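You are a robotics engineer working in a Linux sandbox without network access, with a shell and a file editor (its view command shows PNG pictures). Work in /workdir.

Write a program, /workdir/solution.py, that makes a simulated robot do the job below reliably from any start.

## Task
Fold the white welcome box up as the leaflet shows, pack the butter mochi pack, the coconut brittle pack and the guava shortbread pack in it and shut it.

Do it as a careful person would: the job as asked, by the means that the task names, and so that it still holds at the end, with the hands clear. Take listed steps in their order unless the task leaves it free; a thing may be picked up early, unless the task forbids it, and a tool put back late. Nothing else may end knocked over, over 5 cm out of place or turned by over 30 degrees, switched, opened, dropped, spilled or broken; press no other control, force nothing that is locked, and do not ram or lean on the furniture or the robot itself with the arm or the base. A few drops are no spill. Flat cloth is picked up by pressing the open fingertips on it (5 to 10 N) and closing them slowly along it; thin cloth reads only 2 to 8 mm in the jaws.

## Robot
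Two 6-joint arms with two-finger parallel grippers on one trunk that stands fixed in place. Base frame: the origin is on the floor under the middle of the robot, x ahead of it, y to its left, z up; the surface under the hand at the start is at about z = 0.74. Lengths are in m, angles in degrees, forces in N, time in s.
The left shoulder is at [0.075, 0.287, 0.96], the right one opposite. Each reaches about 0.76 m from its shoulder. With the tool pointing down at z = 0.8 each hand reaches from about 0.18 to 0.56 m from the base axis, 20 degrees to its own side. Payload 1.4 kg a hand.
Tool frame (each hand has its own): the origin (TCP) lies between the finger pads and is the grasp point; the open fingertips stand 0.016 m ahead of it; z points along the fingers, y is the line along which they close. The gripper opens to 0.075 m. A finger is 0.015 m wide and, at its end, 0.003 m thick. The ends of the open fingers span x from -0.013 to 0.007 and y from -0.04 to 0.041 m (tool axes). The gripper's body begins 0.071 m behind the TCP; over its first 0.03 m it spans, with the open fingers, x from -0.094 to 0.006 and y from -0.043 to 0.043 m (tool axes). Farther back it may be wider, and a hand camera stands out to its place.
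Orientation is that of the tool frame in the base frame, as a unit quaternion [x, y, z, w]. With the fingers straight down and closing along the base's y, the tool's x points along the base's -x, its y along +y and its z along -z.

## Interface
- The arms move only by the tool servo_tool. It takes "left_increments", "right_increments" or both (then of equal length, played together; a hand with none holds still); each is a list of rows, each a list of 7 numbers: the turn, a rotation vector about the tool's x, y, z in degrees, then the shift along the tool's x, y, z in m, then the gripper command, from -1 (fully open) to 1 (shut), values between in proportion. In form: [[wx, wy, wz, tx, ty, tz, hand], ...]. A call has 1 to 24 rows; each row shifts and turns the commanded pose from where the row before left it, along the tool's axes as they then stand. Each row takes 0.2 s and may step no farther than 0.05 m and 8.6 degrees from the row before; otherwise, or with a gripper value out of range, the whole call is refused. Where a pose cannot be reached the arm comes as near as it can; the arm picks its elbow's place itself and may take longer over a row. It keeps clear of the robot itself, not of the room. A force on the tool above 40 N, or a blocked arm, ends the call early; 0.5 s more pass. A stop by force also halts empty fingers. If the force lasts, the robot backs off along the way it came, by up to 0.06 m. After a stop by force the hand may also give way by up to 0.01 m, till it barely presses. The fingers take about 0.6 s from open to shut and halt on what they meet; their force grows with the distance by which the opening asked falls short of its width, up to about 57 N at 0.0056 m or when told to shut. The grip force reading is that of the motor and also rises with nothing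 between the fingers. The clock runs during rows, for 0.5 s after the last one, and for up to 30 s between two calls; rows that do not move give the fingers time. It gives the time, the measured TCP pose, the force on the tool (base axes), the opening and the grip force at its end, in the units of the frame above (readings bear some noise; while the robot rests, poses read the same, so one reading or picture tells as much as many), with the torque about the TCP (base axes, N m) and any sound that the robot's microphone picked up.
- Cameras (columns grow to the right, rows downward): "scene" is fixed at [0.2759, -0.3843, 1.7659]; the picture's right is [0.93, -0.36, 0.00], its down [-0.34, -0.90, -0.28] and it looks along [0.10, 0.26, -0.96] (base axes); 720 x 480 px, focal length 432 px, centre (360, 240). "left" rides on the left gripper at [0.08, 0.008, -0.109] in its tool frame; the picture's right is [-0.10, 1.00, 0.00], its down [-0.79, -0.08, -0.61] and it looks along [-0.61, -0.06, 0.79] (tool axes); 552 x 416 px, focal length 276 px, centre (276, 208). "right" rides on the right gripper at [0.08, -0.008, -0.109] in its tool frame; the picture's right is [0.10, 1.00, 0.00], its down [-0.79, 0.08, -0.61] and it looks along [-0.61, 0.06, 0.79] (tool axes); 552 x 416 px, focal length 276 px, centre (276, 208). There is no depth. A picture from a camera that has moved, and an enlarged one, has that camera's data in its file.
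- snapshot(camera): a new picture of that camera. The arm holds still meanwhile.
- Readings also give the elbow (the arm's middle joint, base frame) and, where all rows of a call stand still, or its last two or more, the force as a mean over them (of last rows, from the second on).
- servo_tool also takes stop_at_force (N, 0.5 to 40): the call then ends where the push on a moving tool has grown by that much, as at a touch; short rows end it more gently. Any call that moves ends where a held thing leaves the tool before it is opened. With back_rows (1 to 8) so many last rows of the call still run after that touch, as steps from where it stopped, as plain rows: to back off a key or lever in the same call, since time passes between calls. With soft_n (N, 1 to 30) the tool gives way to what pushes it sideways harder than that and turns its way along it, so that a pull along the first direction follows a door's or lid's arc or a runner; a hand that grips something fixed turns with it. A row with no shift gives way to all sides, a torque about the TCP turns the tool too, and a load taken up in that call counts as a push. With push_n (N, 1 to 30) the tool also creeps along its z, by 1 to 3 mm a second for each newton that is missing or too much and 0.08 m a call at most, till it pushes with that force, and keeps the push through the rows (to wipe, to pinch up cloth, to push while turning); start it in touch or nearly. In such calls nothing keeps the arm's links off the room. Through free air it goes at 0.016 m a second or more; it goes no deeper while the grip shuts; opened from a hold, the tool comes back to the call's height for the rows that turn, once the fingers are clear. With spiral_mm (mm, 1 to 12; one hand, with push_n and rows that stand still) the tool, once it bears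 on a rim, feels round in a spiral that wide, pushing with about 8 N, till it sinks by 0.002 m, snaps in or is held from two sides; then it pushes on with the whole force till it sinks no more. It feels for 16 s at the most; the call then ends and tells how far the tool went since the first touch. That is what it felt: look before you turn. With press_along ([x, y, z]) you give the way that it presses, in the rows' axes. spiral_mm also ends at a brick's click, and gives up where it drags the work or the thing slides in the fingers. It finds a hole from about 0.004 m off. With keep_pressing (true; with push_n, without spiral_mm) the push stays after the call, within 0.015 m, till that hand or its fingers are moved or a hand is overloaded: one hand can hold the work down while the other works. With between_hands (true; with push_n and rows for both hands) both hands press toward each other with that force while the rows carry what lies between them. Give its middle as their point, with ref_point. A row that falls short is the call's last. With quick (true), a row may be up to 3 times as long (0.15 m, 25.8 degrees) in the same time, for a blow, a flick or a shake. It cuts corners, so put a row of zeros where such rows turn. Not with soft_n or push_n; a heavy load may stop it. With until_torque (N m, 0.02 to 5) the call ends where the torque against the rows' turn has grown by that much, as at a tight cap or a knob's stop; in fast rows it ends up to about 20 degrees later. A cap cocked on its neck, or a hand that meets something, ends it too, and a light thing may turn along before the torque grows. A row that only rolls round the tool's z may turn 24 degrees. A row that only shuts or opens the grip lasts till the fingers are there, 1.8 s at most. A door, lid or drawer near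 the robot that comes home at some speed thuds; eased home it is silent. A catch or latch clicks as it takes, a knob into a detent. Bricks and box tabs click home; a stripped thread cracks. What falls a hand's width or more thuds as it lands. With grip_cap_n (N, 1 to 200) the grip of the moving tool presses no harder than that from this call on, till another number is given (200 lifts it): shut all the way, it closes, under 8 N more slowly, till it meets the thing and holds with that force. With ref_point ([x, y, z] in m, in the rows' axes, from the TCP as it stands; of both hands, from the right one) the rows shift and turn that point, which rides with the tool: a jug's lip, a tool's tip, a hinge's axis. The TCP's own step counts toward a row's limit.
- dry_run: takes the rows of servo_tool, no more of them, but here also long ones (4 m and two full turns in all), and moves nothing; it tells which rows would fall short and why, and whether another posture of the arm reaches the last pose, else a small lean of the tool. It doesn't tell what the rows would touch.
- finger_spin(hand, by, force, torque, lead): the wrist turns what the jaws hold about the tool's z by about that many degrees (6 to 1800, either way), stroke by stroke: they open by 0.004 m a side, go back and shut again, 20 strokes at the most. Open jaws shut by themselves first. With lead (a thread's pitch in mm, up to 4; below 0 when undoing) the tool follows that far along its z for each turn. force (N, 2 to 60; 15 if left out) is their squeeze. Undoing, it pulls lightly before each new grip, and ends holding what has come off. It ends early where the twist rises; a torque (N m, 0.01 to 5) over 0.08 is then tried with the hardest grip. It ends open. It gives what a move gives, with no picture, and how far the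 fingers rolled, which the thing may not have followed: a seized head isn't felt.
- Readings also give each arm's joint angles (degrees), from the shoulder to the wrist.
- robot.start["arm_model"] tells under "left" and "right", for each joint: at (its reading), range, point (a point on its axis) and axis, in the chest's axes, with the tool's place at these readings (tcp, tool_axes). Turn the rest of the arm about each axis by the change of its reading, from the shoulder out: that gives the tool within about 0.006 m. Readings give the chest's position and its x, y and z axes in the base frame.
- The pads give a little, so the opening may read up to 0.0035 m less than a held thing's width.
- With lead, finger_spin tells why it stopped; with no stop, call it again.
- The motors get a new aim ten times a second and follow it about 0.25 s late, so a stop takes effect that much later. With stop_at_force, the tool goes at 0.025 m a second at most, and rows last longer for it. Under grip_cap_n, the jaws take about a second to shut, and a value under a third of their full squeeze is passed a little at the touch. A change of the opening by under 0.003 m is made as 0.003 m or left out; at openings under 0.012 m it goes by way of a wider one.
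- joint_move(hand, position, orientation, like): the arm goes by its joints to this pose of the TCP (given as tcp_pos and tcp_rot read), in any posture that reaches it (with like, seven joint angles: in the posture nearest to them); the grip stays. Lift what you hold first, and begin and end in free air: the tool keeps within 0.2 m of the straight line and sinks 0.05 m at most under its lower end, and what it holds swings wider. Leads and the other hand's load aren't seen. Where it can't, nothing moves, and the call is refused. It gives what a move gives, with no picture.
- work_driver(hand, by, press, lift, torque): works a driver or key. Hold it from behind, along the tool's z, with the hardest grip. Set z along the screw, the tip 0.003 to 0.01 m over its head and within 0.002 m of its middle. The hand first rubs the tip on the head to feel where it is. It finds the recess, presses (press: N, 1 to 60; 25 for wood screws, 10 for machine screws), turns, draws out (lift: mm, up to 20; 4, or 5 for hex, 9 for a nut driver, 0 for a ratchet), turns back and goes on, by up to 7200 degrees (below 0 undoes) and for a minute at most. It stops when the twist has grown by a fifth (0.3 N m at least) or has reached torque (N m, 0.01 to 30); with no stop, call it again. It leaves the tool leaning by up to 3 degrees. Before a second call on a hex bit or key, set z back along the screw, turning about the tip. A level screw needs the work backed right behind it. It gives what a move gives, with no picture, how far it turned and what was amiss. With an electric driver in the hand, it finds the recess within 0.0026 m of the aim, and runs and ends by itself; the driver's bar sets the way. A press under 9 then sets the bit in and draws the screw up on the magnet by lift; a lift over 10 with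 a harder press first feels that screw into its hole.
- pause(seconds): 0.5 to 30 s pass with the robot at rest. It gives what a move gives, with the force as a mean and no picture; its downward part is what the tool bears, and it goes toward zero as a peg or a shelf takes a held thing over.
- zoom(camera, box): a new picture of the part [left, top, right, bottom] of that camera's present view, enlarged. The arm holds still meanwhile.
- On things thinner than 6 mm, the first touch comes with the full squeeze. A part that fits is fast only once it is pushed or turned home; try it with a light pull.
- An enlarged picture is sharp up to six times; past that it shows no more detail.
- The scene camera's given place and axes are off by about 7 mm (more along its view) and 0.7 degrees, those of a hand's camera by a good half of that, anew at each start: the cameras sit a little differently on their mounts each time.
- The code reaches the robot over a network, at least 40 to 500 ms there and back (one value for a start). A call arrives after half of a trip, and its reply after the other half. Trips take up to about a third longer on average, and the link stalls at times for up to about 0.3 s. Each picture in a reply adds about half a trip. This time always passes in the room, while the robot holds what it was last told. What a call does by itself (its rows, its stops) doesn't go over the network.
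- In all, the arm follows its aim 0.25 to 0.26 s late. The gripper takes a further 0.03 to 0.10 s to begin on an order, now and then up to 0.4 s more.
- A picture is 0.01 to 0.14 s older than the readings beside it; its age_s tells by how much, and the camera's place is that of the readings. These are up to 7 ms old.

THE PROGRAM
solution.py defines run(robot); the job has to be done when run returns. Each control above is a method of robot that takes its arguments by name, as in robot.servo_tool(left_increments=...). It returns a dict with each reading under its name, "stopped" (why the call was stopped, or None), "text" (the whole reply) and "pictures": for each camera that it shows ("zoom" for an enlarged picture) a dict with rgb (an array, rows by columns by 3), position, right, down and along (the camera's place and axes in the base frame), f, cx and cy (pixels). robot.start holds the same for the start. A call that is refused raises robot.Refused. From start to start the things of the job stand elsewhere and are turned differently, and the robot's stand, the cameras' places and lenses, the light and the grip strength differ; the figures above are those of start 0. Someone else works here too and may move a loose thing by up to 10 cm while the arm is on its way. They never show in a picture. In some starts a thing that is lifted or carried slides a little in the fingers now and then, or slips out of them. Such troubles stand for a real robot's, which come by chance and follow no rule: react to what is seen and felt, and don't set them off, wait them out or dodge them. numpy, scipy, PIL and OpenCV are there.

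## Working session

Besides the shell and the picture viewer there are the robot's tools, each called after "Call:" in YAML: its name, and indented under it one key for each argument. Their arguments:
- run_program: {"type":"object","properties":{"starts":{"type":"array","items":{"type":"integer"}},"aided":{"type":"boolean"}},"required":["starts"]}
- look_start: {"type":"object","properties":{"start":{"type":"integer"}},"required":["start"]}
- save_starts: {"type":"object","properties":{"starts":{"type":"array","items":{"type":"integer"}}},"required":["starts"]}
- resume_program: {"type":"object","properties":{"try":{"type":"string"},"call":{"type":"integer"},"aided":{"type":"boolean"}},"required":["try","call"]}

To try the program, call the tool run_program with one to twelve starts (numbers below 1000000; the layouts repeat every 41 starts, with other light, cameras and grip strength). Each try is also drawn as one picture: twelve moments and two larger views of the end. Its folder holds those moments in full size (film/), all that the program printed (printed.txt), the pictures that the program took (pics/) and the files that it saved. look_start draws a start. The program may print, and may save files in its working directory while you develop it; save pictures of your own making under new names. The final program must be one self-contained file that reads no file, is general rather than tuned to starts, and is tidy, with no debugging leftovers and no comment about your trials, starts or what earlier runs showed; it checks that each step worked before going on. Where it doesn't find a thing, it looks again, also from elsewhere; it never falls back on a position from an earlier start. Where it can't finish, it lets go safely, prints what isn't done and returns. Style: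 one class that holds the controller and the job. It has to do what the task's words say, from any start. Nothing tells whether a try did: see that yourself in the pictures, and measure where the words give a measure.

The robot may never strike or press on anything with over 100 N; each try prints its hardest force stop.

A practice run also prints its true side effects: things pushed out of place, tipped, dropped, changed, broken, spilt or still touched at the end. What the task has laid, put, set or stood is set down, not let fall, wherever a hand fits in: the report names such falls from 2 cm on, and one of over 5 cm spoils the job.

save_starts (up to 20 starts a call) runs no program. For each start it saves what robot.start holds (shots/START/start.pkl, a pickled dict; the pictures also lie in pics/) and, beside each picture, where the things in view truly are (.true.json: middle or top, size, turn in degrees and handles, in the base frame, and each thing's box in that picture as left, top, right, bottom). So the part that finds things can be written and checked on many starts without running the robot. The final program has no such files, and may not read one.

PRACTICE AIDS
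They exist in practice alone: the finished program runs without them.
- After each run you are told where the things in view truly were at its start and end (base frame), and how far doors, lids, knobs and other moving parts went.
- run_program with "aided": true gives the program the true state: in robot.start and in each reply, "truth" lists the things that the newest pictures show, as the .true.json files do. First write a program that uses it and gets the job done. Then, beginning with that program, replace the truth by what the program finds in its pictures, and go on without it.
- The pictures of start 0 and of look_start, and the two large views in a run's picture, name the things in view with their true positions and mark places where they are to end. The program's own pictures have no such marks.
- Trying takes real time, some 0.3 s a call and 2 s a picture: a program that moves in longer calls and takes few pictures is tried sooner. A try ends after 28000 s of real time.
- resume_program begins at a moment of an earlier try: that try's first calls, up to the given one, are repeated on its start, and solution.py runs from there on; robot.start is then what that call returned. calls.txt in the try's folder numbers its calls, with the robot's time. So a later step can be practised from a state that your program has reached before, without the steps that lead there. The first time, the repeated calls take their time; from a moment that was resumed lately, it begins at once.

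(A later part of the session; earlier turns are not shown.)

```bash
cd /workdir; for s in 36 32 35 39 22 23 25 28; do echo "== $s"; grep '^#' runs/114_start$s/log.txt | cut -c1-330; done
```

```text
== 36
# rlw cap 14 bias -0.5  Lr86(-24,-9,-1);   T2,2,2,1,2,5,7,9;    right lid wing (0, 1) ease 35 up 2.4; -3:0/w66/F25 -3:0/w66/F26 -3:0/w57/F27 -3:0/w51/F27 -3:1/w51/F27    slid -5 lost 7; 99:5/w36/F12<2,0,0>  Lr87(-23,-8,-1); Lr81(-20,-8,-1); M rlw=5+1;
# rlw cap 14 bias -0.3  Lr86(-23,-10,-1);   T2,3,2,3,2,3,7,9;    right lid wing (0, 1) ease 35 up 2.6; -2:5/w67/F25 -2:5/w67/F26 -2:5/w59/F26 -2:5/w53/F25 -2:6/w53/F26    slid -5 lost 5; 99:37/w36/F12<5,1,2>  Lr87(-23,-9,-1); Lr85(-20,-9,-1); M rlw=18-0;
#+ rlw cap 14  Lr91(-25,-8,-1);   T3,3,2,1,3,3,3,6,7,9,10;    right lid wing (-24, -1) ease 38 up 3.3; 0:18/w75/F12 0:18/w75/F23<0,-2,0> 0:18/w67/F20 0:20/w63/F24 0:21/w63/F25    slid -2 lost 1; 99:65/w36/F14<9,3,0> <2,0,0> Lr87(-22,-9,-1); Lr86(-20,-9,-0); M rlw=42+0;
#+ rlw cap 14  Lr92(-25,-8,-0);   T3,3,3,1,3,1,5,6,8,8,10;    right lid wing (-24, -1) ease 35 up 1.4; 0:42/w75/F15<1,-2,0> 0:42/w75/F20 0:42/w67/F22 0:46/w59/F21 0:62/w50/F24 0:76/w41/F22 0:88/w33/F24 0:90/w32/F25    slid -2 lost 30; 99:144/w18/F18 <-2,-1,0> Lr88(-22,-10,-1); Lr86(-19,-9,-1); M rlw=83-1;
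#+ rlw cap 14  Lr92(-24,-8,-0);   T2,2,2,2,2,2,3,4,7,10;    right lid wing (0, -1) ease 29 up 1.9; 0:83/w75/F26 0:83/w75/F25 9:83/w75/F24 16:83/w70/F22 22:83/w64/F20 28:98/w55/F17 29:114/w43/F17 29:132/w34/F18 29:151/w25/F20<5,-1,0> 15:168/w19/F20 99:168/w19/F22  Lr87(-22,-11,-1); Lr85(-20,-9,-1); M rlw=98+2;
# llw cap 21 bias -0.5  Lr89(-19,-10,-1);   T1,0,0,1,2,1,2,2,2,3,3,5,6,8;    left lid wing (0, 1) ease 38 up -1.3; -3:0/w67/F24 -3:0/w67/F25 -3:0/w58/F24<2,-1,0> -3:2/w57/F26 -3:2/w57/F25    slid -1 lost 1;  >>319 stopped in row 7 (right hand): the force on the tool passed its limit at 44 N 
# lf cap 14 bias -0.5  Lr75(-27,-8,-1);   T2,0,2,2,1,2,2,2,4,7,6,8,9;    lid flap (0, 1) ease 38 up -1.0; -3:0/w67/F27 -3:0/w67/F28 -3:0/w59/F26<-1,-3,0> -3:0/w57/F24 -3:0/w57/F25    slid -1 lost 2; 99:46/w38/F18<0,9,0>  Lr77(-22,-12,-1); Lr87(-20,-9,-1); M lf=26+6;
# rs cap 21 bias -0.5  Lr89(-23,-8,-1);   T1,3,2,5,8;    right side (0, -1) ease 38 up 5.5; -2:0/w74/F28 -2:0/w74/F28 -2:0/w66/F24<-2,0,0> -2:0/w60/F23<-2,0,0> -2:2/w60/F25    slid -6 lost 7; 99:2/w43/F13<9,-1,0>  Lr85(-20,-7,-1); Lr85(-19,-8,-1); M rs=2-2;
# rs cap 21 bias -0.3  Lr89(-23,-8,-1);   T1,2,1,6,7,10;    right side (0, -1) ease 38 up 4.9; -2:2/w74/F28 -2:2/w74/F26 -2:2/w65/F24 -2:2/w60/F26<-2,0,0> -2:3/w60/F25    slid -5 lost 6; 99:3/w44/F13<9,0,-1>  Lr86(-21,-8,-2); Lr85(-20,-9,-1); M rs=3-1;
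# rs cap 21 bias -0.2  Lr89(-23,-9,-1);   T3,2,0,4,6,8,12;    right side (0, -1) ease 35 up 4.6; -2:3/w74/F27 -2:3/w74/F27 -2:3/w67/F25<-2,0,0> -2:3/w62/F25<-2,0,0> -2:4/w62/F26    slid -5 lost 4; 99:5/w46/F13<8,0,-1>  Lr85(-20,-8,-1); Lr85(-19,-8,-1); M rs=5-1;
# ls cap 14 bias -0.5  Lr89(-18,-5,-1);   T9,-0,3,-2,0,2,-1,1,2,0,1,1,2,2,3,4,8,9,11,12,13,13,12,16;    left side (0, 1) ease 38 up -2.8; -2:0/w75/F24<3,1,0> -2:0/w75/F25 -2:0/w66/F24 -2:-0/w57/F25 -2:-0/w49/F24 -2:-0/w41/F23 -2:0/w33/F23 -2:-0/w24/F26<2,0,0> -2:-0/w16/F25 -2:0/w6/F24 -2:0/w0/F25 -2:0/w0/F24    slid 0 lost 66; 9
# ls cap 14 bias -1.8  Lr89(-18,-5,-1);   T-2,1,-3,0,2,2,2,4,3,6,7,6,8,9;    left side (0, 1) ease 38 up 0.3; -4:0/w74/F25 -4:0/w74/F25 -4:0/w66/F24 -4:1/w65/F23    slid -5 lost 2; 99:45/w47/F24<-3,0,0> <-2,-1,0> Lr88(-18,-6,-1); Lr89(-21,-7,-1); M ls=24+0;
== 32
# rlw cap 14 bias -0.5  Lr89(-8,-13,-2);   T2,2,2,1,6,13;    right lid wing (0, 1) ease 38 up 3.7; -3:0/w66/F15 -3:0/w66/F26 -3:0/w58/F25 -3:1/w54/F24 -3:1/w54/F25    slid -4 lost 4; 99:0/w36/F14  Lr86(-8,-15,-2); Lr81(-8,-13,-2); M rlw=0+2;
# rlw cap 14 bias -0.6  Lr89(-8,-15,-2);   T2,3,2,4,9;    right lid wing (0, 1) ease 38 up 3.2; -3:0/w66/F19 -3:0/w66/F24 -3:0/w59/F25 -3:0/w52/F26<-2,0,0> -3:2/w52/F27    slid -4 lost 7; 99:0/w36/F15  Lr86(-9,-15,-2); Lr81(-8,-13,-2); M rlw=0+2;
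# rlw cap 14 bias -0.3  Lr89(-8,-13,-2);   T3,1,2,2,6,7,12;    right lid wing (0, 1) ease 38 up 2.8; -2:0/w66/F25 -2:0/w66/F25 -2:0/w56/F22 -2:1/w54/F25 -2:2/w54/F24    slid -2 lost 4; 99:5/w36/F15  Lr86(-9,-14,-2); Lr81(-8,-13,-2); M rlw=5+1;
# llw cap 21 bias -0.5  Lr87(-7,-13,-1);   T0,2,1,1,2,1,4,4,6,7,9;    left lid wing (0, -1) ease 38 up 1.4; -3:0/w67/F24 -3:0/w67/F24 -3:0/w59/F24 -3:1/w58/F24    slid -0 lost 0; 99:18/w37/F22  Lr87(-8,-13,-1); Lr86(-9,-14,-1); M llw=18-0;
# lf cap 14 bias -0.5  Lr88(-9,-14,-1);   T1,-0,1,2,2,4,4,6,8;    lid flap (0, 1) ease 38 up 1.3; -3:0/w67/F22 -3:0/w67/F23 -3:0/w58/F24<0,-3,0> -3:0/w56/F24 -3:0/w56/F26    slid -1 lost 2; 99:45/w38/F16<1,8,0>  Lr86(-7,-14,-1); Lr88(-6,-13,-1); M lf=24-0;
# rs cap 21 bias -0.5  Lr88(-10,-12,-2);   T1,3,2,4,4,11;    right side (0, -1) ease 38 up 1.7; -2:0/w74/F21 -2:0/w74/F26 -2:0/w65/F26<-3,0,0> -2:1/w61/F27 -2:1/w61/F26    slid -5 lost 6; 99:2/w43/F16  Lr86(-7,-14,-2); Lr84(-7,-14,-2); M rs=2-0;
# rs cap 21 bias -0.4  Lr89(-9,-14,-2);   T2,2,1,2,3,7,11;    right side (0, -1) ease 38 up 0.9; -2:2/w74/F24 -2:2/w74/F24 -2:2/w65/F25 -2:3/w60/F26<-2,0,0> -2:3/w60/F26    slid -4 lost 7; 99:8/w44/F14<4,0,0>  Lr87(-9,-14,-2); Lr85(-8,-14,-2); M rs=8+0;
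# rs cap 21 bias -0.2  Lr89(-10,-13,-2);   T2,2,2,6,8,9;    right side (0, -1) ease 38 up 1.5; -2:8/w74/F20 -2:8/w74/F26 -2:8/w66/F25 -2:8/w59/F26 -2:9/w59/F27    slid -3 lost 7; 99:46/w43/F17<10,-2,-1>  Lr85(-9,-14,-1); Lr85(-8,-14,-1); M rs=22+0;
# ls cap 14 bias -0.5  Lr89(-9,-12,-2);   T2,2,1,1,2,1,4,4,6,8,8;    left side (0, 1) ease 38 up -2.4; -2:0/w75/F22 -2:0/w75/F24 -2:-0/w66/F24 -2:1/w64/F25 -2:2/w64/F26    slid -1 lost 2; 99:22/w48/F20  Lr88(-9,-12,-2); Lr88(-9,-12,-2); M ls=22-4;
== 35
# rlw cap 14 bias -0.5  Lr88(0,5,1);   T2,2,2,6,7,12;    right lid wing (0, -1) ease 32 up 4.0; -3:0/w67/F21 -3:0/w67/F22 -3:0/w58/F23 -3:0/w50/F25 -3:1/w48/F27 -3:2/w48/F27    slid -6 lost 11; 99:16/w35/F20  Lr81(-2,4,1); Lr77(-2,1,0); M rlw=16+2;
#+ rlw cap 14  Lr86(-3,4,1);   T2,3,2,2,1,2,5,10;    right lid wing (0, 1) ease 32 up 1.1; 0:16/w75/F19 0:16/w75/F23 0:16/w66/F23 0:16/w61/F25 0:17/w61/F24    slid -1 lost 4; 99:60/w41/F22<2,1,1>  Lr82(-3,6,1); Lr78(-2,2,1); M rlw=32-2;
#+ rlw cap 14  Lr90(-1,4,1);   T2,2,3,2,2,2,3,5,9;    right lid wing (12, 1) ease 32 up 1.1; 0:32/w75/F17 0:32/w75/F22 0:32/w66/F24 0:35/w59/F23 0:36/w59/F27    slid -1 lost 5; 99:108/w30/F23  Lr82(-3,5,1); Lr79(-2,1,1); M rlw=61-1;
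#+ rlw cap 14  Lr87(-5,6,2);   T1,2,2,2,2,2,5,8;    right lid wing (0, 1) ease 29 up 1.6; 0:61/w75/F25 0:61/w75/F23 9:61/w70/F24 17:64/w64/F25 24:76/w57/F26 29:92/w49/F24 29:109/w37/F23 29:125/w27/F22 29:148/w19/F22 21:162/w15/F26 99:162/w15/F25  Lr82(-4,5,1); Lr76(-3,1,1); M rlw=93+1;
# llw cap 21 bias -0.5  Lr87(-1,1,1);   T2,2,2,1,1,4,4,5,6,8,10;    left lid wing (0, 1) ease 38 up 2.1; -3:0/w68/F25 -3:0/w68/F26 -3:0/w58/F27 -3:2/w58/F25    slid -0 lost 0; 99:22/w38/F16<-5,-1,0>  Lr82(-2,0,1); Lr82(-3,3,1); M llw=22-0;
# lf cap 14 bias -0.5  Lr85(-2,1,1);   T1,2,2,2,3,6,7,10;    lid flap (0, 1) ease 38 up 3.5; -3:0/w66/F24 -3:0/w66/F26 -3:0/w58/F24<0,-4,0> -3:0/w57/F24    slid -1 lost 1; 99:46/w38/F17<0,7,0>  Lr80(-4,1,1); Lr81(-2,2,1); M lf=26+0;
# rs cap 21 bias -0.5  Lr85(0,10,1);   T2,2,4,4,8,10;    right side (0, -1) ease 20 up 6.2; -2:0/w74/F25 -2:0/w74/F26 -2:0/w67/F24 -2:0/w60/F23<-3,0,0> -2:1/w60/F26    slid -5 lost 6; 99:9/w47/F20<2,-1,0>  Lr79(2,6,1); Lr81(0,2,1); M rs=9+3;
# ls cap 14 bias -0.5  Lr89(-1,3,1);   T2,1,0,0,1,2,3,4,5,6,8,8;    left side (-8, -1) ease 38 up 0.7; -2:0/w74/F26 -2:0/w74/F26 -2:0/w66/F24<3,0,0> -2:1/w66/F23    slid -2 lost 0; 99:5/w47/F16<-7,-1,0>  Lr85(-0,2,1); Lr85(0,5,1); M ls=5+1;
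# ls cap 14 bias -1.1  Lr89(-1,5,1);   T2,2,2,1,1,3,4,6,6,8,8;    left side (-8, -1) ease 38 up 2.2; -3:5/w74/F26 -3:5/w74/F26 -3:5/w67/F24<4,1,-1> -3:7/w66/F23    slid -3 lost 0; 99:18/w47/F16<-10,-2,0>  Lr84(-0,1,1); Lr85(-1,4,1); M ls=18-2;
== 39
# rlw cap 14 bias -0.5  Lr87(-2,-1,-0);   T2,2,2,3,10;    right lid wing (0, 1) ease 38 up 2.3; -3:0/w66/F17 -3:0/w66/F26 -3:0/w58/F24 -3:0/w50/F26 -3:1/w50/F26    slid -4 lost 8; 99:20/w34/F17 <2,1,1> Lr85(-3,-3,-1); Lr84(-4,-4,-1); M rlw=20+2;
#+ rlw cap 14  Lr86(-2,-2,-1);   T3,2,2,2,2,6,9;    right lid wing (0, 1) ease 41 up 1.1; 0:20/w75/F16 0:20/w75/F25 0:20/w66/F24 0:22/w60/F26 0:23/w60/F26    slid 0 lost 4; 99:111/w29/F25  Lr85(-3,-3,-1); Lr81(-4,-4,-1); M rlw=63+1;
#+ rlw cap 14  Lr88(-2,-2,-1);   T3,2,1,2,3,5,9;    right lid wing (0, 1) ease 38 up 0.5; 0:63/w74/F22 0:63/w74/F24 9:63/w70/F26 16:66/w65/F28 24:80/w59/F27 30:93/w53/F23 35:111/w42/F22 38:126/w32/F22 35:145/w23/F21 18:165/w16/F25 99:165/w16/F22  Lr86(-3,-3,-1); Lr83(-4,-4,-1); M rlw=94+2;
# llw cap 21 bias -0.5  Lr87(-3,-0,-0);   T2,2,2,1,1,2,5,7,6,11;    left lid wing (0, -1) ease 38 up 2.7; -3:0/w67/F23 -3:0/w67/F24 -3:0/w61/F26 -3:1/w60/F24    slid 0 lost -2; 99:11/w41/F16<-4,4,-2>  Lr86(-3,-3,-0); Lr87(-3,-3,-0); M llw=11-1;
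# lf cap 14 bias -0.5  Lr88(-2,-2,0);   T2,1,2,4,7,9;    lid flap (0, 1) ease 38 up 3.0; -3:0/w67/F25 -3:0/w67/F25 -3:0/w58/F26<-1,-4,0> -3:0/w58/F24    slid -2 lost 1; 99:46/w39/F15<4,10,0> <1,2,0> Lr84(-4,-3,0); Lr87(-0,-3,-0); M lf=26+2;
# rs cap 21 bias -0.5  Lr90(-0,1,0);   T4,2,2,5,5,9,11;    right side (0, -1) ease 35 up 4.1; -2:0/w74/F25 -2:0/w74/F27 -2:0/w66/F25<-3,1,0> -2:0/w58/F22 -2:1/w58/F27    slid -4 lost 9; 99:3/w44/F17<2,0,0>  Lr87(0,-3,-0); Lr87(-2,-4,-0); M rs=3+1;
# rs cap 21 bias -0.0  Lr90(0,-1,-0);   T2,2,2,2,2,6,8,12;    right side (0, -1) ease 35 up 2.7; -2:3/w74/F24 -2:3/w74/F25 -2:3/w65/F25 -2:3/w60/F26<-2,1,0> -2:4/w59/F28    slid -3 lost 7; 99:12/w42/F19<3,-1,0>  Lr87(0,-3,-0); Lr87(-1,-4,-0); M rs=12+0;
# ls cap 14 bias -0.5  Lr89(1,-3,-1);   T2,2,1,1,-0,2,2,4,6,8,9;    left side (0, 1) ease 38 up 2.1; -2:0/w75/F27 -2:0/w75/F27 -2:0/w67/F25 -2:1/w67/F25    slid 0 lost -0; 99:23/w50/F17<-3,-1,1>  Lr89(-3,-3,-0); Lr90(-2,-2,-0); M ls=23-1;
== 22
# rlw cap 14 bias -0.5  Lr91(-22,-10,-1);   T5,3,9,16;    right lid wing (0, -1) ease 38 up 7.3; -3:0/w66/F15 -3:0/w66/F25 -3:0/w57/F26 -3:1/w54/F25 -3:2/w54/F26    slid -6 lost 5; 99:3/w35/F13<3,3,2>  Lr86(-20,-9,-1); Lr81(-20,-11,-1); M rlw=3+1;
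# rlw cap 14 bias -0.5  Lr91(-22,-8,-1);   T3,6,11;    right lid wing (0, -1) ease 38 up 9.4; -3:3/w67/F22 -3:3/w67/F26 -3:3/w58/F23<-4,0,0> -3:4/w57/F26    slid -4 lost 1; 99:4/w36/F12<6,3,2>  Lr87(-21,-10,-2); Lr81(-21,-11,-1); M rlw=4+0;
# rlw cap 14 bias -1.0  Lr91(-22,-8,-1);   T2,5,10;    right lid wing (0, -1) ease 38 up 8.2; -3:4/w66/F24 -3:4/w66/F23 -3:4/w57/F23 -3:4/w50/F26 -3:5/w50/F25    slid -8 lost 9; 99:3/w33/F11<5,4,3>  Lr87(-20,-10,-1); Lr84(-20,-11,-1); M rlw=3+1;
# llw cap 21 bias -0.5  Lr87(-25,-9,-1);   T3,3,0,0,1,1,2,4,6,8,7,10;    left lid wing (0, -1) ease 38 up 1.7; -3:0/w68/F26 -3:0/w68/F26 -3:0/w59/F25<2,-1,0> -3:2/w58/F26    slid -2 lost 0; 99:47/w39/F20<-3,3,-1>  Lr86(-20,-10,-1); Lr87(-21,-8,-1); M llw=26-2;
# lf cap 14 bias -0.5  Lr89(-25,-9,-1);   T1,2,4,5,6,8;    lid flap (0, 1) ease 38 up 4.7; -3:0/w67/F27 -3:0/w67/F25 -3:0/w60/F23<-2,-3,0> -3:0/w58/F25 -3:0/w58/F27    slid -1 lost 0; 99:46/w39/F16<2,10,0> <0,3,0> Lr86(-23,-11,-1); Lr87(-22,-10,-1); M lf=27+3;
# rs cap 21 bias -0.5  Lr89(-20,-7,-2);   T2,5,7,12;    right side (0, -1) ease 38 up 7.3; -2:0/w74/F27 -2:0/w74/F26 -2:0/w66/F24<-4,0,0> -2:1/w65/F24    slid -2 lost 1; 99:1/w47/F12<10,0,-1>  Lr86(-20,-9,-2); Lr85(-20,-9,-2); M rs=1+1;
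# rs cap 21 bias -0.9  Lr89(-20,-8,-2);   T2,3,6,9;    right side (0, -1) ease 38 up 6.9; -3:1/w74/F28 -3:1/w74/F26 -3:1/w66/F24 -3:2/w63/F26<-2,1,0> -3:2/w63/F28    slid -5 lost 3; 99:3/w46/F12<13,-2,-1>  Lr86(-19,-9,-2); Lr85(-19,-10,-2); M rs=3+1;
# rs cap 21 bias -1.2  Lr89(-21,-6,-1);   T2,4,6,8;    right side (0, -1) ease 38 up 7.0; -3:3/w74/F28 -3:3/w74/F28 -3:3/w66/F24<-2,1,0> -3:3/w61/F24 -3:4/w61/F24    slid -5 lost 5; 99:4/w45/F12<11,-1,0>  Lr86(-20,-9,-1); Lr84(-19,-9,-1); M rs=4+0;
# ls cap 14 bias -0.5  Lr91(-21,-9,-1);   T1,2,2,2,2,3,5,6,7,9;    left side (0, -1) ease 38 up 3.0; -2:0/w74/F26 -2:0/w74/F25 -2:0/w66/F25<2,-1,0> -2:1/w66/F25    slid 1 lost 1;  >>518 stopped in row 7 (right hand): the force on the tool passed its limit at 45 N 
== 23
# rlw cap 21 bias -0.5  Lr89(5,10,1);   T2,2,2,1,2,9;    right lid wing (0, -1) ease 38 up 2.1; -3:0/w67/F20 -3:0/w67/F23 -3:0/w59/F23 -3:0/w55/F23 -3:1/w55/F25    slid 1 lost 4;  >>81 stopped in row 7 (right hand): the held thing left the tool
#+ rlw cap 21  Lr89(5,11,2);   T2,2,2,3,2,8,11;    right lid wing (0, -1) ease 35 up 1.3; 0:22/w75/F16 0:22/w75/F25 0:22/w66/F25 0:24/w62/F24 0:24/w62/F26    slid 0 lost 2; 99:66/w34/F18<7,-1,1> <3,0,0> Lr86(3,10,1); Lr86(3,9,1); M rlw=41+1;
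#+ rlw cap 21  Lr91(4,10,1);   T2,2,1,1,3,3,6,11;    right lid wing (12, 1) ease 35 up 1.8; 0:41/w74/F16 0:41/w74/F24 0:41/w66/F21 0:42/w57/F23 0:56/w49/F24 0:71/w40/F22 0:82/w32/F25 0:89/w28/F27 0:90/w28/F27    slid 2 lost 34; 99:138/w17/F22  Lr86(3,10,2); Lr85(2,9,1); M rlw=79-1;
#+ rlw cap 21  Lr90(4,11,2);   T3,2,2,2,0,1,6,10;    right lid wing (0, -1) ease 32 up 0.9; 0:79/w75/F20 0:79/w74/F23 9:79/w74/F26 16:79/w68/F28 22:79/w62/F28 28:93/w55/F25 32:106/w47/F26 32:125/w34/F26 31:140/w28/F24 15:166/w20/F26 99:166/w20/F26  Lr86(3,9,1); Lr85(2,9,1); M rlw=95+1;
# llw cap 14 bias -0.5  Lr87(4,10,1);   T2,1,1,2,2,5,5,8,9;    left lid wing (0, -1) ease 38 up 0.5; -3:0/w67/F25 -3:0/w67/F26 -3:0/w60/F24 -3:2/w60/F24    slid 0 lost -1; 99:18/w39/F16<-6,3,-1>  Lr87(3,8,1); Lr88(3,8,1); M llw=18+0;
# lf cap 21 bias -0.5  Lr87(4,8,1);   T2,2,2,4,4,6,8;    lid flap (0, 1) ease 38 up 2.0; -3:0/w66/F24 -3:0/w66/F25 -3:0/w60/F25<0,-3,0> -3:0/w59/F26    slid -1 lost -1; 99:46/w39/F15<2,11,0>  Lr80(2,8,1); Lr88(3,9,1); M lf=24+0;
# rs cap 14 bias -0.5  Lr85(3,13,1);   T1,1,2,0,2,4,6,10;    right side (0, 1) ease 32 up 3.6; -2:0/w74/F13 -2:0/w74/F23 -2:0/w65/F25<-3,1,0> -2:0/w58/F25 -2:1/w58/F24    slid -6 lost 9; 99:36/w44/F21<2,0,0>  Lr86(5,12,1); Lr87(5,9,1); M rs=16-2;
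# ls cap 21 bias -0.5  Lr91(6,8,2);   T2,2,1,1,1,3,4,6,8,8;    left side (0, 1) ease 38 up 1.5; -2:0/w75/F27 -2:0/w75/F27 -2:0/w66/F25 -2:2/w66/F26    slid 0 lost 1; 99:12/w46/F14<-9,-1,1>  Lr89(4,8,1); Lr88(4,9,1); M ls=12-2;
== 25
# rlw cap 14 bias -0.5  Lr87(-10,-5,-1);   T1,2,2,5,11;    right lid wing (0, 1) ease 38 up 4.7; -3:0/w66/F16 -3:0/w66/F26 -3:0/w58/F26 -3:1/w52/F25<-2,0,-1> -3:1/w52/F26    slid -4 lost 6; 99:0/w35/F15  Lr83(-11,-5,-0); Lr76(-11,-6,-0); M rlw=0+2;
# rlw cap 14 bias -0.4  Lr86(-10,-5,-1);   T2,2,3,6,14;    right lid wing (0, 1) ease 38 up 5.7; -2:0/w67/F14 -2:0/w67/F25 -2:0/w58/F25 -2:1/w50/F24 -2:2/w50/F27    slid -6 lost 8; 99:0/w35/F18  Lr83(-11,-5,-1); Lr76(-11,-6,-1); M rlw=0+2;
# rlw cap 14 bias -0.0  Lr86(-11,-4,-1);   T1,2,2,6,8;    right lid wing (0, 1) ease 38 up 2.9; -2:0/w66/F24 -2:0/w66/F24 -2:0/w58/F24<-3,0,0> -2:1/w55/F25 -2:2/w55/F26    slid -5 lost 3; 99:0/w35/F18  Lr83(-12,-5,-1); Lr77(-12,-6,-1); M rlw=0+2;
# llw cap 21 bias -0.5  Lr77(-11,-4,-0);   T2,2,1,1,1,2,4,8,8,10;    left lid wing (0, -1) ease 38 up 2.8; -3:0/w67/F25 -3:0/w67/F25 -3:0/w58/F26 -3:1/w58/F24    slid 1 lost 0; 99:4/w38/F19  Lr82(-12,-6,-0); Lr83(-12,-6,-1); M llw=4-0;
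# llw cap 21 bias -1.1  Lr80(-11,-5,-0);   T0,1,2,1,1,5,6,8,10;    left lid wing (0, -1) ease 38 up 3.7; -3:4/w67/F26 -3:4/w67/F25 -3:4/w59/F24<2,1,0> -3:6/w58/F24 -3:6/w58/F23    slid -1 lost 0; 99:44/w37/F18<-9,4,-2>  Lr83(-11,-6,-0); Lr82(-12,-6,-0); M llw=27-3;
# lf cap 14 bias -0.5  Lr86(-12,-6,-0);   T2,2,3,6,8,10;    lid flap (0, 1) ease 38 up 4.2; -3:0/w66/F25 -3:0/w66/F24 -3:0/w58/F25<-1,-3,0> -3:0/w55/F24 -3:0/w55/F26    slid -2 lost 3; 99:43/w37/F14<2,11,0> <0,2,0> Lr84(-12,-6,-0); Lr84(-10,-5,-0); M lf=24+0;
# rs cap 21 bias -0.5  Lr87(-11,-3,-0);   T3,2,3,7,10;    right side (0, -1) ease 35 up 4.5; -2:0/w74/F25 -2:0/w74/F26 -2:0/w65/F23<-4,0,0> -2:0/w62/F26 -2:1/w62/F26    slid -4 lost 5; 99:9/w46/F13<2,0,0> <2,0,0> Lr83(-9,-4,-1); Lr82(-9,-4,-1); M rs=9+3;
# ls cap 14 bias -0.5  Lr88(-9,-5,-1);   T1,2,2,2,2,2,3,5,7,7,9;    left side (0, 1) ease 38 up 1.0; -2:0/w75/F26 -2:0/w75/F25 -2:0/w66/F26 -2:2/w66/F26    slid -1 lost 0; 99:13/w46/F26<2,0,0>  Lr88(-11,-3,-0); Lr87(-11,-2,-0); M ls=13-1;
== 28
# rlw cap 21 bias -0.5  Lr91(-12,-5,-1);   T3,2,6,7,9;    right lid wing (0, -1) ease 38 up 4.2; -3:0/w66/F12 -3:0/w66/F24 -3:0/w59/F27<-2,0,0> -3:1/w56/F24 -3:2/w56/F26    slid -5 lost 2; 99:4/w39/F18  Lr87(-10,-6,-1); Lr84(-9,-4,-1); M rlw=4+0;
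# rlw cap 21 bias -0.8  Lr91(-11,-7,-1);   T2,1,5,9;    right lid wing (0, -1) ease 38 up 7.1; -3:4/w66/F15 -3:4/w66/F24 -3:4/w57/F24<-2,0,0> -3:5/w52/F25 -3:6/w52/F25    slid -5 lost 6; 99:12/w37/F15<6,0,0>  Lr88(-10,-7,-1); Lr87(-10,-5,-1); M rlw=12+2;
#+ rlw cap 21  Lr92(-11,-6,-1);   T3,2,2,2,2,6,6,7,9,10;    right lid wing (-24, -1) ease 41 up 4.0; 0:12/w75/F12<1,-3,0> 0:12/w75/F21 0:12/w67/F19 0:14/w63/F25 0:15/w63/F26    slid -2 lost 2;  >>141 stopped in row 7 (right hand): the held thing left the tool
#+ rlw cap 21  Lr92(-12,-5,-1);   T3,2,2,0,4,4,5,7,7,10;    right lid wing (-24, -1) ease 38 up 2.7; 0:32/w75/F7 0:32/w75/F25 0:32/w67/F21<-2,0,0> 0:41/w59/F24 0:55/w51/F22 0:68/w43/F22 0:79/w35/F23 0:90/w29/F26 0:90/w29/F27    slid -2 lost 35; 99:129/w19/F17  Lr89(-12,-6,-1); Lr85(-10,-4,-1); M rlw=77-1;
#+ rlw cap 21  Lr92(-11,-5,-1);   T1,2,2,3,2,3,6,7,8,7,9;    right lid wing (-24, -1) ease 35 up 2.2; 0:77/w75/F8<0,-3,0> 0:77/w75/F22 9:77/w75/F24 16:77/w69/F22 22:86/w63/F23 28:98/w55/F20 33:114/w46/F22 34:125/w38/F23 31:148/w26/F22 15:168/w19/F25 99:168/w19/F25 <0,-2,0> Lr88(-11,-6,-1); Lr85(-9,-5,-1); M rlw=98+0;
# llw cap 14 bias -0.5  Lr89(-8,-6,-1);   T3,1,2,2,2,4,7,6,7,9;    left lid wing (0, -1) ease 38 up 1.4; -3:0/w67/F23 -3:0/w67/F25 -3:0/w60/F24 -3:1/w56/F24<2,0,0> -3:2/w56/F24    slid -0 lost 2; 99:19/w38/F24  Lr87(-9,-5,-1); Lr83(-11,-5,-1); M llw=19-1;
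# lf cap 21 bias -0.5  Lr91(-9,-6,-1);   T3,1,4,6,5,6,7,9;    lid flap (0, 1) ease 38 up 1.5; -3:0/w67/F23 -3:0/w67/F22 -3:0/w58/F24<0,-3,0> -3:0/w57/F24 -3:1/w57/F25    slid 0 lost 1;  >>294 stopped in row 7 (right hand): the held thing left the tool
# rs cap 14 bias -0.5  Lr89(-12,-3,-1);   T2,2,2,3,4,9;    right side (0, -1) ease 38 up 1.9; -2:0/w74/F22 -2:0/w74/F25 -2:0/w65/F24<-2,-1,0> -2:1/w61/F25 -2:2/w61/F25    slid -4 lost 6; 99:6/w43/F15 <2,1,0> Lr86(-10,-5,-2); Lr86(-10,-5,-2); M rs=6-0;
# rs cap 14 bias -0.4  Lr89(-12,-5,-1);   T2,3,2,4,15;    right side (0, -1) ease 38 up 4.0; -2:6/w74/F15 -2:6/w74/F25 -2:6/w66/F24<-3,0,0> -2:7/w64/F25 -2:7/w63/F25    slid -3 lost 3; 99:14/w46/F16<10,0,-1>  Lr86(-11,-6,-1); Lr87(-10,-6,-1); M rs=14-2;
# ls cap 21 bias -0.5  Lr90(-11,-4,-1);   T2,2,2,2,2,5,6,7,9;    left side (0, 1) ease 38 up 3.4; -2:0/w74/F23 -2:0/w74/F24 -2:0/w66/F24<3,0,0> -2:1/w65/F24 -2:2/w65/F22    slid -2 lost 2; 99:20/w48/F22<-5,-1,0>  Lr89(-10,-4,-1); Lr89(-11,-4,-1); M ls=20-2;
```

```bash
cd /workdir; cat dev/runner.py; tail -12 runs/112_start73/log.txt | cut -c1-900
```

```text
from eyes import CREASES, PANELS, HANDS, wrap
import sys, pickle, glob, os, numpy as np
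np.set_printoptions(precision=1,suppress=True,linewidth=200)
class Proxy:
    def __init__(s,r): s._r=r; s.n=0; s.start=r.start; s.Refused=r.Refused; s.truth={}; s.eat(r.start); s.last=''
    def eat(s,rep):
        for t in rep.get('truth',[]): s.truth[t['name'].replace('white welcome box','').strip() or 'box']=t
        if 't' in rep: s.t=rep['t']
    def __getattr__(s,k):
        f=getattr(s._r,k)
        def g(**kw):
            s.n+=1; rep=f(**kw); s.eat(rep)
            for pic in rep.get('pictures',{}).values(): s.picture=np.array(pic['rgb'],'u1')
            ex=[l for l in rep.get('text','').split('\n') if k in ('servo_tool','pause') and not l.startswith(tuple(h+x for h in ('left','right') for x in ('_',' joints allow'))+('t:','chest','stops so'))]
            for l in ex:
                l=l.replace('hand out of reach, approached as far as the arm can','').replace('(1 is at the shoulder)','').replace('; the commanded pose is now the measured one','').replace('(the readings are from after the stop)','')
                if 'hardest press' in l: continue
                if l[-50:-30]!=s.last or 'stopped' in l or len(l)<60: print(' >>%d'%s.n,l[:100])
                s.last=l[-50:-30]
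            return rep
        return g
def short(n): return ''.join(w[0] for w in n.split())
class Dev:
    verbose=True
    def note(s,*w):
        if isinstance(w[0],str) and w[0] in HANDS: print(w[1][5:9],end=' ')
        else: print('  ',*w,end='; ')
    def true(s,n): return s.robot.truth.get(n,{}).get('now',0.0)
    def trace(s,name,miss,hand='right'):
        if name is None:
            f=sys._getframe(2); c=f.f_code.co_name
            name=f.f_locals['name'] if c in('bend_over','fold_ear') else 'wall top' if c in('reach_under','roll') else 'descent' if c=='transfer' else 'lid' if c in('raise_lid','swing_lid','tuck','press_lid') else None
        if not s.verbose or name is None: return
        if name=='descent': print('%.0f'%(1000*np.linalg.norm(miss[:2])),end='/'); return
        names={'wall top':('front wall','wall top','inner wall','right side','left side','right front ear','left front ear'),'lid':('back wall','lid','lid flap')}.get(name,(name,)+((CREASES[name][0],) if 'ear' in name else ()))
        a=','.join('%.0f'%s.true(n) for n in names)
        if miss is None: print('| rest',a,s.drift())
        elif isinstance(miss,np.ndarray): print('%s d%.0f F%.0f%s;'%(a,1000*np.linalg.norm(miss),s.force(hand)[2],s.drift()),end=' ')
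        else: print('%d:%s/w%.0f/F%.0f%s'%(miss,a,s.width(hand),s.force(hand)[2],s.drift()),end=' ')
    def truepose(s):
        T=s.robot.truth; return np.r_[np.array(T['box']['centre'][:2])*1000,T['box']['yaw']%360]
    def drift(s):
        b=s.robot.truth['box']; now=np.r_[np.array(b['centre'][:2])*1000,b['yaw']%360]; d=now-getattr(s,'seen',now)
        if np.abs(d).max()<2 and hasattr(s,'seen'): return ''
        s.seen=now; return '<%d,%d,%d>'%tuple(d.round())
    def state(s,tag=''):
        T=s.robot.truth; b=T['box']; s.drift()
        print(tag,'[%d] t%.0f'%(s.robot.n,s.robot.t),b['centre'][:2],b['yaw'],'tilt %d'%b['tilt'] if b['tilt'] else '',' '.join('%s=%.0f'%(short(n),t['now']) for n,t in sorted(T.items()) if abs(t.get('now',0))>1.5))
    cheat=False
    def trueshape(s):
        sh=s.shape.copy(); sh[:3]=s.truepose()
        for k,n in enumerate(CREASES):
            if n in s.robot.truth: sh[3+k]=s.true(n)
        return sh
    def fit(s,view,loose):
        prior=s.shape.copy(); out=super().fit(view,loose); shape,_,share=out
        if 'box' not in s.robot.truth: true=None; print('  look %.2f'%share,shape.round(),end=';')
        else:
            if s.peek or loose: s.robot.snapshot(camera='scene')
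            true=s.trueshape(); d=shape-true; d[2]=wrap(d[2]); print(s.drift(),end='')
            print(' L%s%.0f(%.0f,%.0f,%.0f)'%(view.get('hand','s')[0],100*share,*d[:3]),*['%s=%.0f%+.0f'%(short(n),true[3+k],d[3+k]) for k,n in enumerate(CREASES) if abs(d[3+k])>7 and n not in loose],end=';')
        pickle.dump(dict(views=[{k:v for k,v in view.items() if k not in('light','blue','blind','rgb')}],prior=prior,loose=loose,true=true,found=shape.copy()),open('look%04d.pkl'%s.robot.n,'wb'))
        return out
    peek=False
    def measure(s,hand,spots,ranges,*a):
        super().measure(hand,spots,ranges,*a)
        print(' M',*['%s=%.0f%+.0f'%(short(n),s.true(n),s.angle(n)-s.true(n)) for n in ranges],end=';')
    def spot_packs(s,view):
        seen=super().spot_packs(view)
        pickle.dump(dict(views=[{k:v for k,v in view.items() if k not in('light','blue','blind','rgb')}|{'raw':s.robot.picture}],truth={n:t for n,t in s.robot.truth.items() if 'pack' in n},seen=seen),open('pack%04d.pkl'%s.robot.n,'wb'))
        for n in seen:
            t=s.robot.truth.get(n); p=s.places[n]
            print(' P%s(%d,%d,%d)'%(n[0],*p[:2],p[2]%180)+('e(%d,%d,%d)'%(*(p[:2]-np.array(t['centre'][:2])*1000),(p[2]-t.get('yaw',0))%180-90) if t else ''),end='')
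        return seen
    def view(s,hand):
        v=super().view(hand); v['raw']=s.robot.picture; return v
    def save(s,step):
        d={k:v for k,v in s.__dict__.items() if k!='robot'}; d['_n']=s.robot.n; d['_step']=step; d['_truth']=s.robot.truth
        pickle.dump(d,open('/workdir/ckpt/t%.1f_%s.pkl'%(s.robot.t,key(s.reading)),'wb'))
    def load(s):
        st=s.robot.start; ds=[pickle.load(open(f,'rb')) for f in sorted(glob.glob('/workdir/ckpt/t*.pkl'),key=os.path.getmtime)[::-1] if abs(float(f.split('/t')[-1].split('_')[0])-st['t'])<0.35]
        d=min(ds,key=lambda d:round(sum(np.abs(np.subtract(d['reading'][k],st[k])).sum() for k in ('right_tcp_pos','left_tcp_pos','chest position')),3))
        s.robot.n=d.pop('_n'); step=d.pop('_step'); s.robot.truth={**d.pop('_truth'),**s.robot.truth}; s.__dict__.update(d)
        for a in s.arms.values(): a['range'][2,0]=np.radians(2)
        return step
def key(r): return '%d'%np.random.default_rng().integers(1e6)
def drive(cls,robot,until=None,first=None):
    import traceback
    out=sys.stdout; sys.stdout=open('log.txt','w',buffering=1); p=Proxy(robot); j=None; done=[]
    try:
        if robot.start['t']>0:
            j=cls.__new__(cls); j.robot=p; k=j.load(); names=[f.__name__ for f in j.steps()]
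            k=names.index(first) if first else names.index(k)+1
        else: j=cls(p); k=0
        for f in j.steps()[k:]:
            f(); j.reading=p.pause(seconds=0.5); j.save(f.__name__); j.state('\n== '+f.__name__); done.append('%s@%d'%(f.__name__,p.n))
            if f.__name__==until: break
    except RuntimeError as e: print('FAIL',e); done.append('FAIL %s'%e)
    except Exception: done.append(traceback.format_exc()[-500:]); print(done[-1])
    sys.stdout=out; print(*done)
    if 'box' in p.truth: j.state()
    return j
 Ll77(-6,-9,-2) iw=86-10;   grip (30, -7);  Lr80(-6,-12,-2) iw=86-10;2,-2,78 d4 F-4<-2,0,-1>; 6,-2,78 d11 F-3<-1,3,0>; 6,4,78 d7 F-2<2,4,0>; 6,4,78 d2 F-1<0,2,-1>; 6,3,78 d3 F0; 6,2,78 d2 F0; 6,16,78 d9 F4<0,-3,1>; 6,18,78 d7 F2;  Lr68(-3,-19,-2) iw=86-10; Pc(442,-108,177)e(-2,-8,-1) Pg(433,-159,178)e(-3,-9,-2) Pb(442,-62,178)e(0,-8,-1) Lr68(-1,-20,-3) iw=86-10; Lr83(-1,-14,-3) iw=86-10; M bw=32+0 l=5+1;32,5,78 d2 F-0; 32,5,78 d2 F-1; 32,6,78 d3 F-1; 32,8,78 d4 F-2; 32,10,78 d1 F-0; 32,11,78 d1 F-2; 32,13,78 d1 F1; 32,14,78 d2 F1; 32,27,78 d2 F3<-1,-2,1>; 91,38,78 d1 F3; 91,48,78 d1 F3; 91,57,78 d2 F4; 91,64,78 d1 F3;  Ll73(-6,-12,-2) iw=86-10;91,65,78 d1 F-2; 91,65,78 d1 F-1; 90,68,78 d1 F-1;  [1312] t2010 [0.44, -0.099] 180.0  bw=90 fw=89 iw=86 lbe=91 lfe=90 llw=95 ls=91 l=68 lf=78 rbe=92 rfe=90 rlw=94 rs=92 wt=93
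90,68,78 d5 F2; 90,68,78 d2 F2; 90,68,78 d3 F0; 90,68,78 d2 F-1;  [1317] t2017 [0.44, -0.099] 180.0  bw=90 fw=89 iw=86 lbe=91 lfe=90 llw=95 ls=91 l=68 lf=78 rbe=92 rfe=90 rlw=94 rs=92 wt=93
90,70,78 d0 F0; 89,72,86 d1 F-0; 89,74,102 d2 F1; 88,75,114 d1 F1; 86,80,114 d2 F2; 86,83,109 d3 F2; 88,87,92 d6 F1; 90,88,92 d3 F1;  [1330] t2038 [0.441, -0.099] 180.0  bw=90 fw=89 iw=86 lbe=90 lfe=90 llw=95 ls=91 l=89 lf=92 rbe=90 rfe=90 rlw=94 rs=92 wt=93
 Lr88(-2,-12,-2) iw=86-10 l=54+38 lf=79+9; Pc(441,-110,175)e(-3,-10,-3) Pg(432,-159,179)e(-4,-8,0) Pb(444,-64,177)e(1,-10,-2) Lr85(-1,-13,-2) iw=86-8 lf=79+9; Lr62(-1,-13,-2) iw=86-9 lf=79+9; M bw=52+0 l=54-0; [1345] t2072 [0.44, -0.099] 180.0  bw=52 fw=89 iw=86 lbe=89 lfe=90 llw=95 ls=91 l=54 lf=79 rbe=90 rfe=90 rlw=94 rs=92 wt=93
 Ll71(-4,-13,-2) iw=86-9 lf=79-9;52,54,79 d1 F0; 52,54,79 d2 F2; 52,56,79 d1 F1; 52,57,79 d2 F1; 52,61,79 d1 F1; 63,62,79 d6 F11; 64,61,79 d11 F25<-1,5,-1>; <-4,23,2> Lr86(-2,-12,-2) iw=87-9 l=56+36 lf=79+9; Pc(437,-81,179)e(-2,-8,0) Pb(439,-37,178)e(2,-9,-1) Lr84(-1,-11,-2) iw=87-10 lf=79+9; Lr61(-1,-11,-2) iw=87-10 lf=79+9; M bw=53+7 l=56-8; [1377] t2138 [0.435, -0.071] -179.0  bw=53 fw=89 iw=87 lbe=92 lfe=90 llw=95 ls=91 l=56 lf=79 rbe=93 rfe=90 rlw=93 rs=92 wt=92
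 Ll69(-4,-12,-2) iw=87-10 l=56-7 lf=79-9;53,56,79 d2 F-1; 53,56,79 d1 F-0; 53,57,79 d1 F-0; 53,61,79 d1 F-0; 53,62,79 d1 F2; 53,62,79 d6 F6<-1,2,-1>; 53,62,79 d9 F17<-1,4,0>; 53,62,79 d11 F28<0,2,0>; <-4,32,1> Lr68(-13,-84,-4) iw=88-11 l=56+36 lf=79+9; Pb(434,2,178)e(3,-9,-1) Lr46(-1,6,-2) iw=88-11 bw=53+35 lf=79+9; Lr56(3,-36,2) iw=88-11 bw=53+34 lf=79+9; Lr57(-2,-12,-2) iw=88-11 bw=53+33 lf=79+9; Lr46(16,-62,-2) iw=88-11 bw=53+34 lf=79+9; Lr50(13,-28,-2) iw=88-11 bw=53+34 lf=79+9; Lr73(9,-10,-2) iw=88-11 bw=57+31 lf=79+9; M l=57-16; [1422] t2224 [0.429, -0.031] -179.0  bw=57 fw=89 iw=88 lbe=92 lfe=90 llw=95 ls=91 l=57 lf=79 rbe=93 rfe=90 rlw=94 rs=92 wt=92
 Ll61(-3,-10,-2) iw=88-11 bw=57+30 l=57-16 lf=79-9;65,60,79 d7 F1<0,2,0>; 66,60,79 d7 F7<1,5,0>; 67,59,79 d6 F11; 69,59,79 d4 F10; 70,59,79 d2 F12; 71,59,79 d1 F10; 72,58,79 d1 F9; 76,58,79 d6 F3; 77,58,79 d6 F3; 79,59,79 d6 F6; 83,65,79 d3 F3; 85,72,79 d3 F2;  Ll73(-1,-12,-1) iw=88-11 lf=79-9;85,72,79 d1 F-1; 85,72,79 d1 F0; 85,74,79 d1 F0;  [1451] t2264 [0.43, -0.025] -179.0  bw=85 fw=89 iw=88 lbe=90 lfe=90 llw=95 ls=92 l=74 lf=79 rbe=91 rfe=90 rlw=91 rs=92 wt=92
85,74,79 d6 F2; 85,74,79 d2 F1; 85,74,79 d2 F1; 86,74,79 d1 F2;  [1456] t2270 [0.43, -0.025] -179.0  bw=86 fw=89 iw=88 lbe=90 lfe=90 llw=95 ls=92 l=74 lf=79 rbe=91 rfe=90 rlw=91 rs=92 wt=92
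86,74,79 d1 F0; 86,76,83 d0 F-1; 86,77,99 d1 F1; 86,78,112 d1 F1; 86,79,113 d2 F2; 86,82,108 d3 F3; 88,87,91 d4 F1; 89,89,91 d2 F2;  [1468] t2290 [0.43, -0.025] -179.0  bw=89 fw=89 iw=88 lbe=90 lfe=90 llw=95 ls=92 l=89 lf=91 rbe=90 rfe=90 rlw=91 rs=92 wt=92
 Lr76(0,-13,-2) iw=88-11; Lr78(-1,-11,-1) iw=88-11; Lr75(-1,-11,-1) iw=88-11; M l=89+0; [1483] t2326 [0.43, -0.025] -179.0  bw=87 fw=89 iw=88 lbe=90 lfe=90 llw=95 ls=92 l=89 lf=90 rbe=90 rfe=90 rlw=91 rs=92 wt=92

== shut [1485] t2332 [0.43, -0.025] -179.0  bw=87 fw=89 iw=88 lbe=90 lfe=90 llw=95 ls=92 l=89 lf=90 rbe=90 rfe=90 rlw=91 rs=92 wt=92
```

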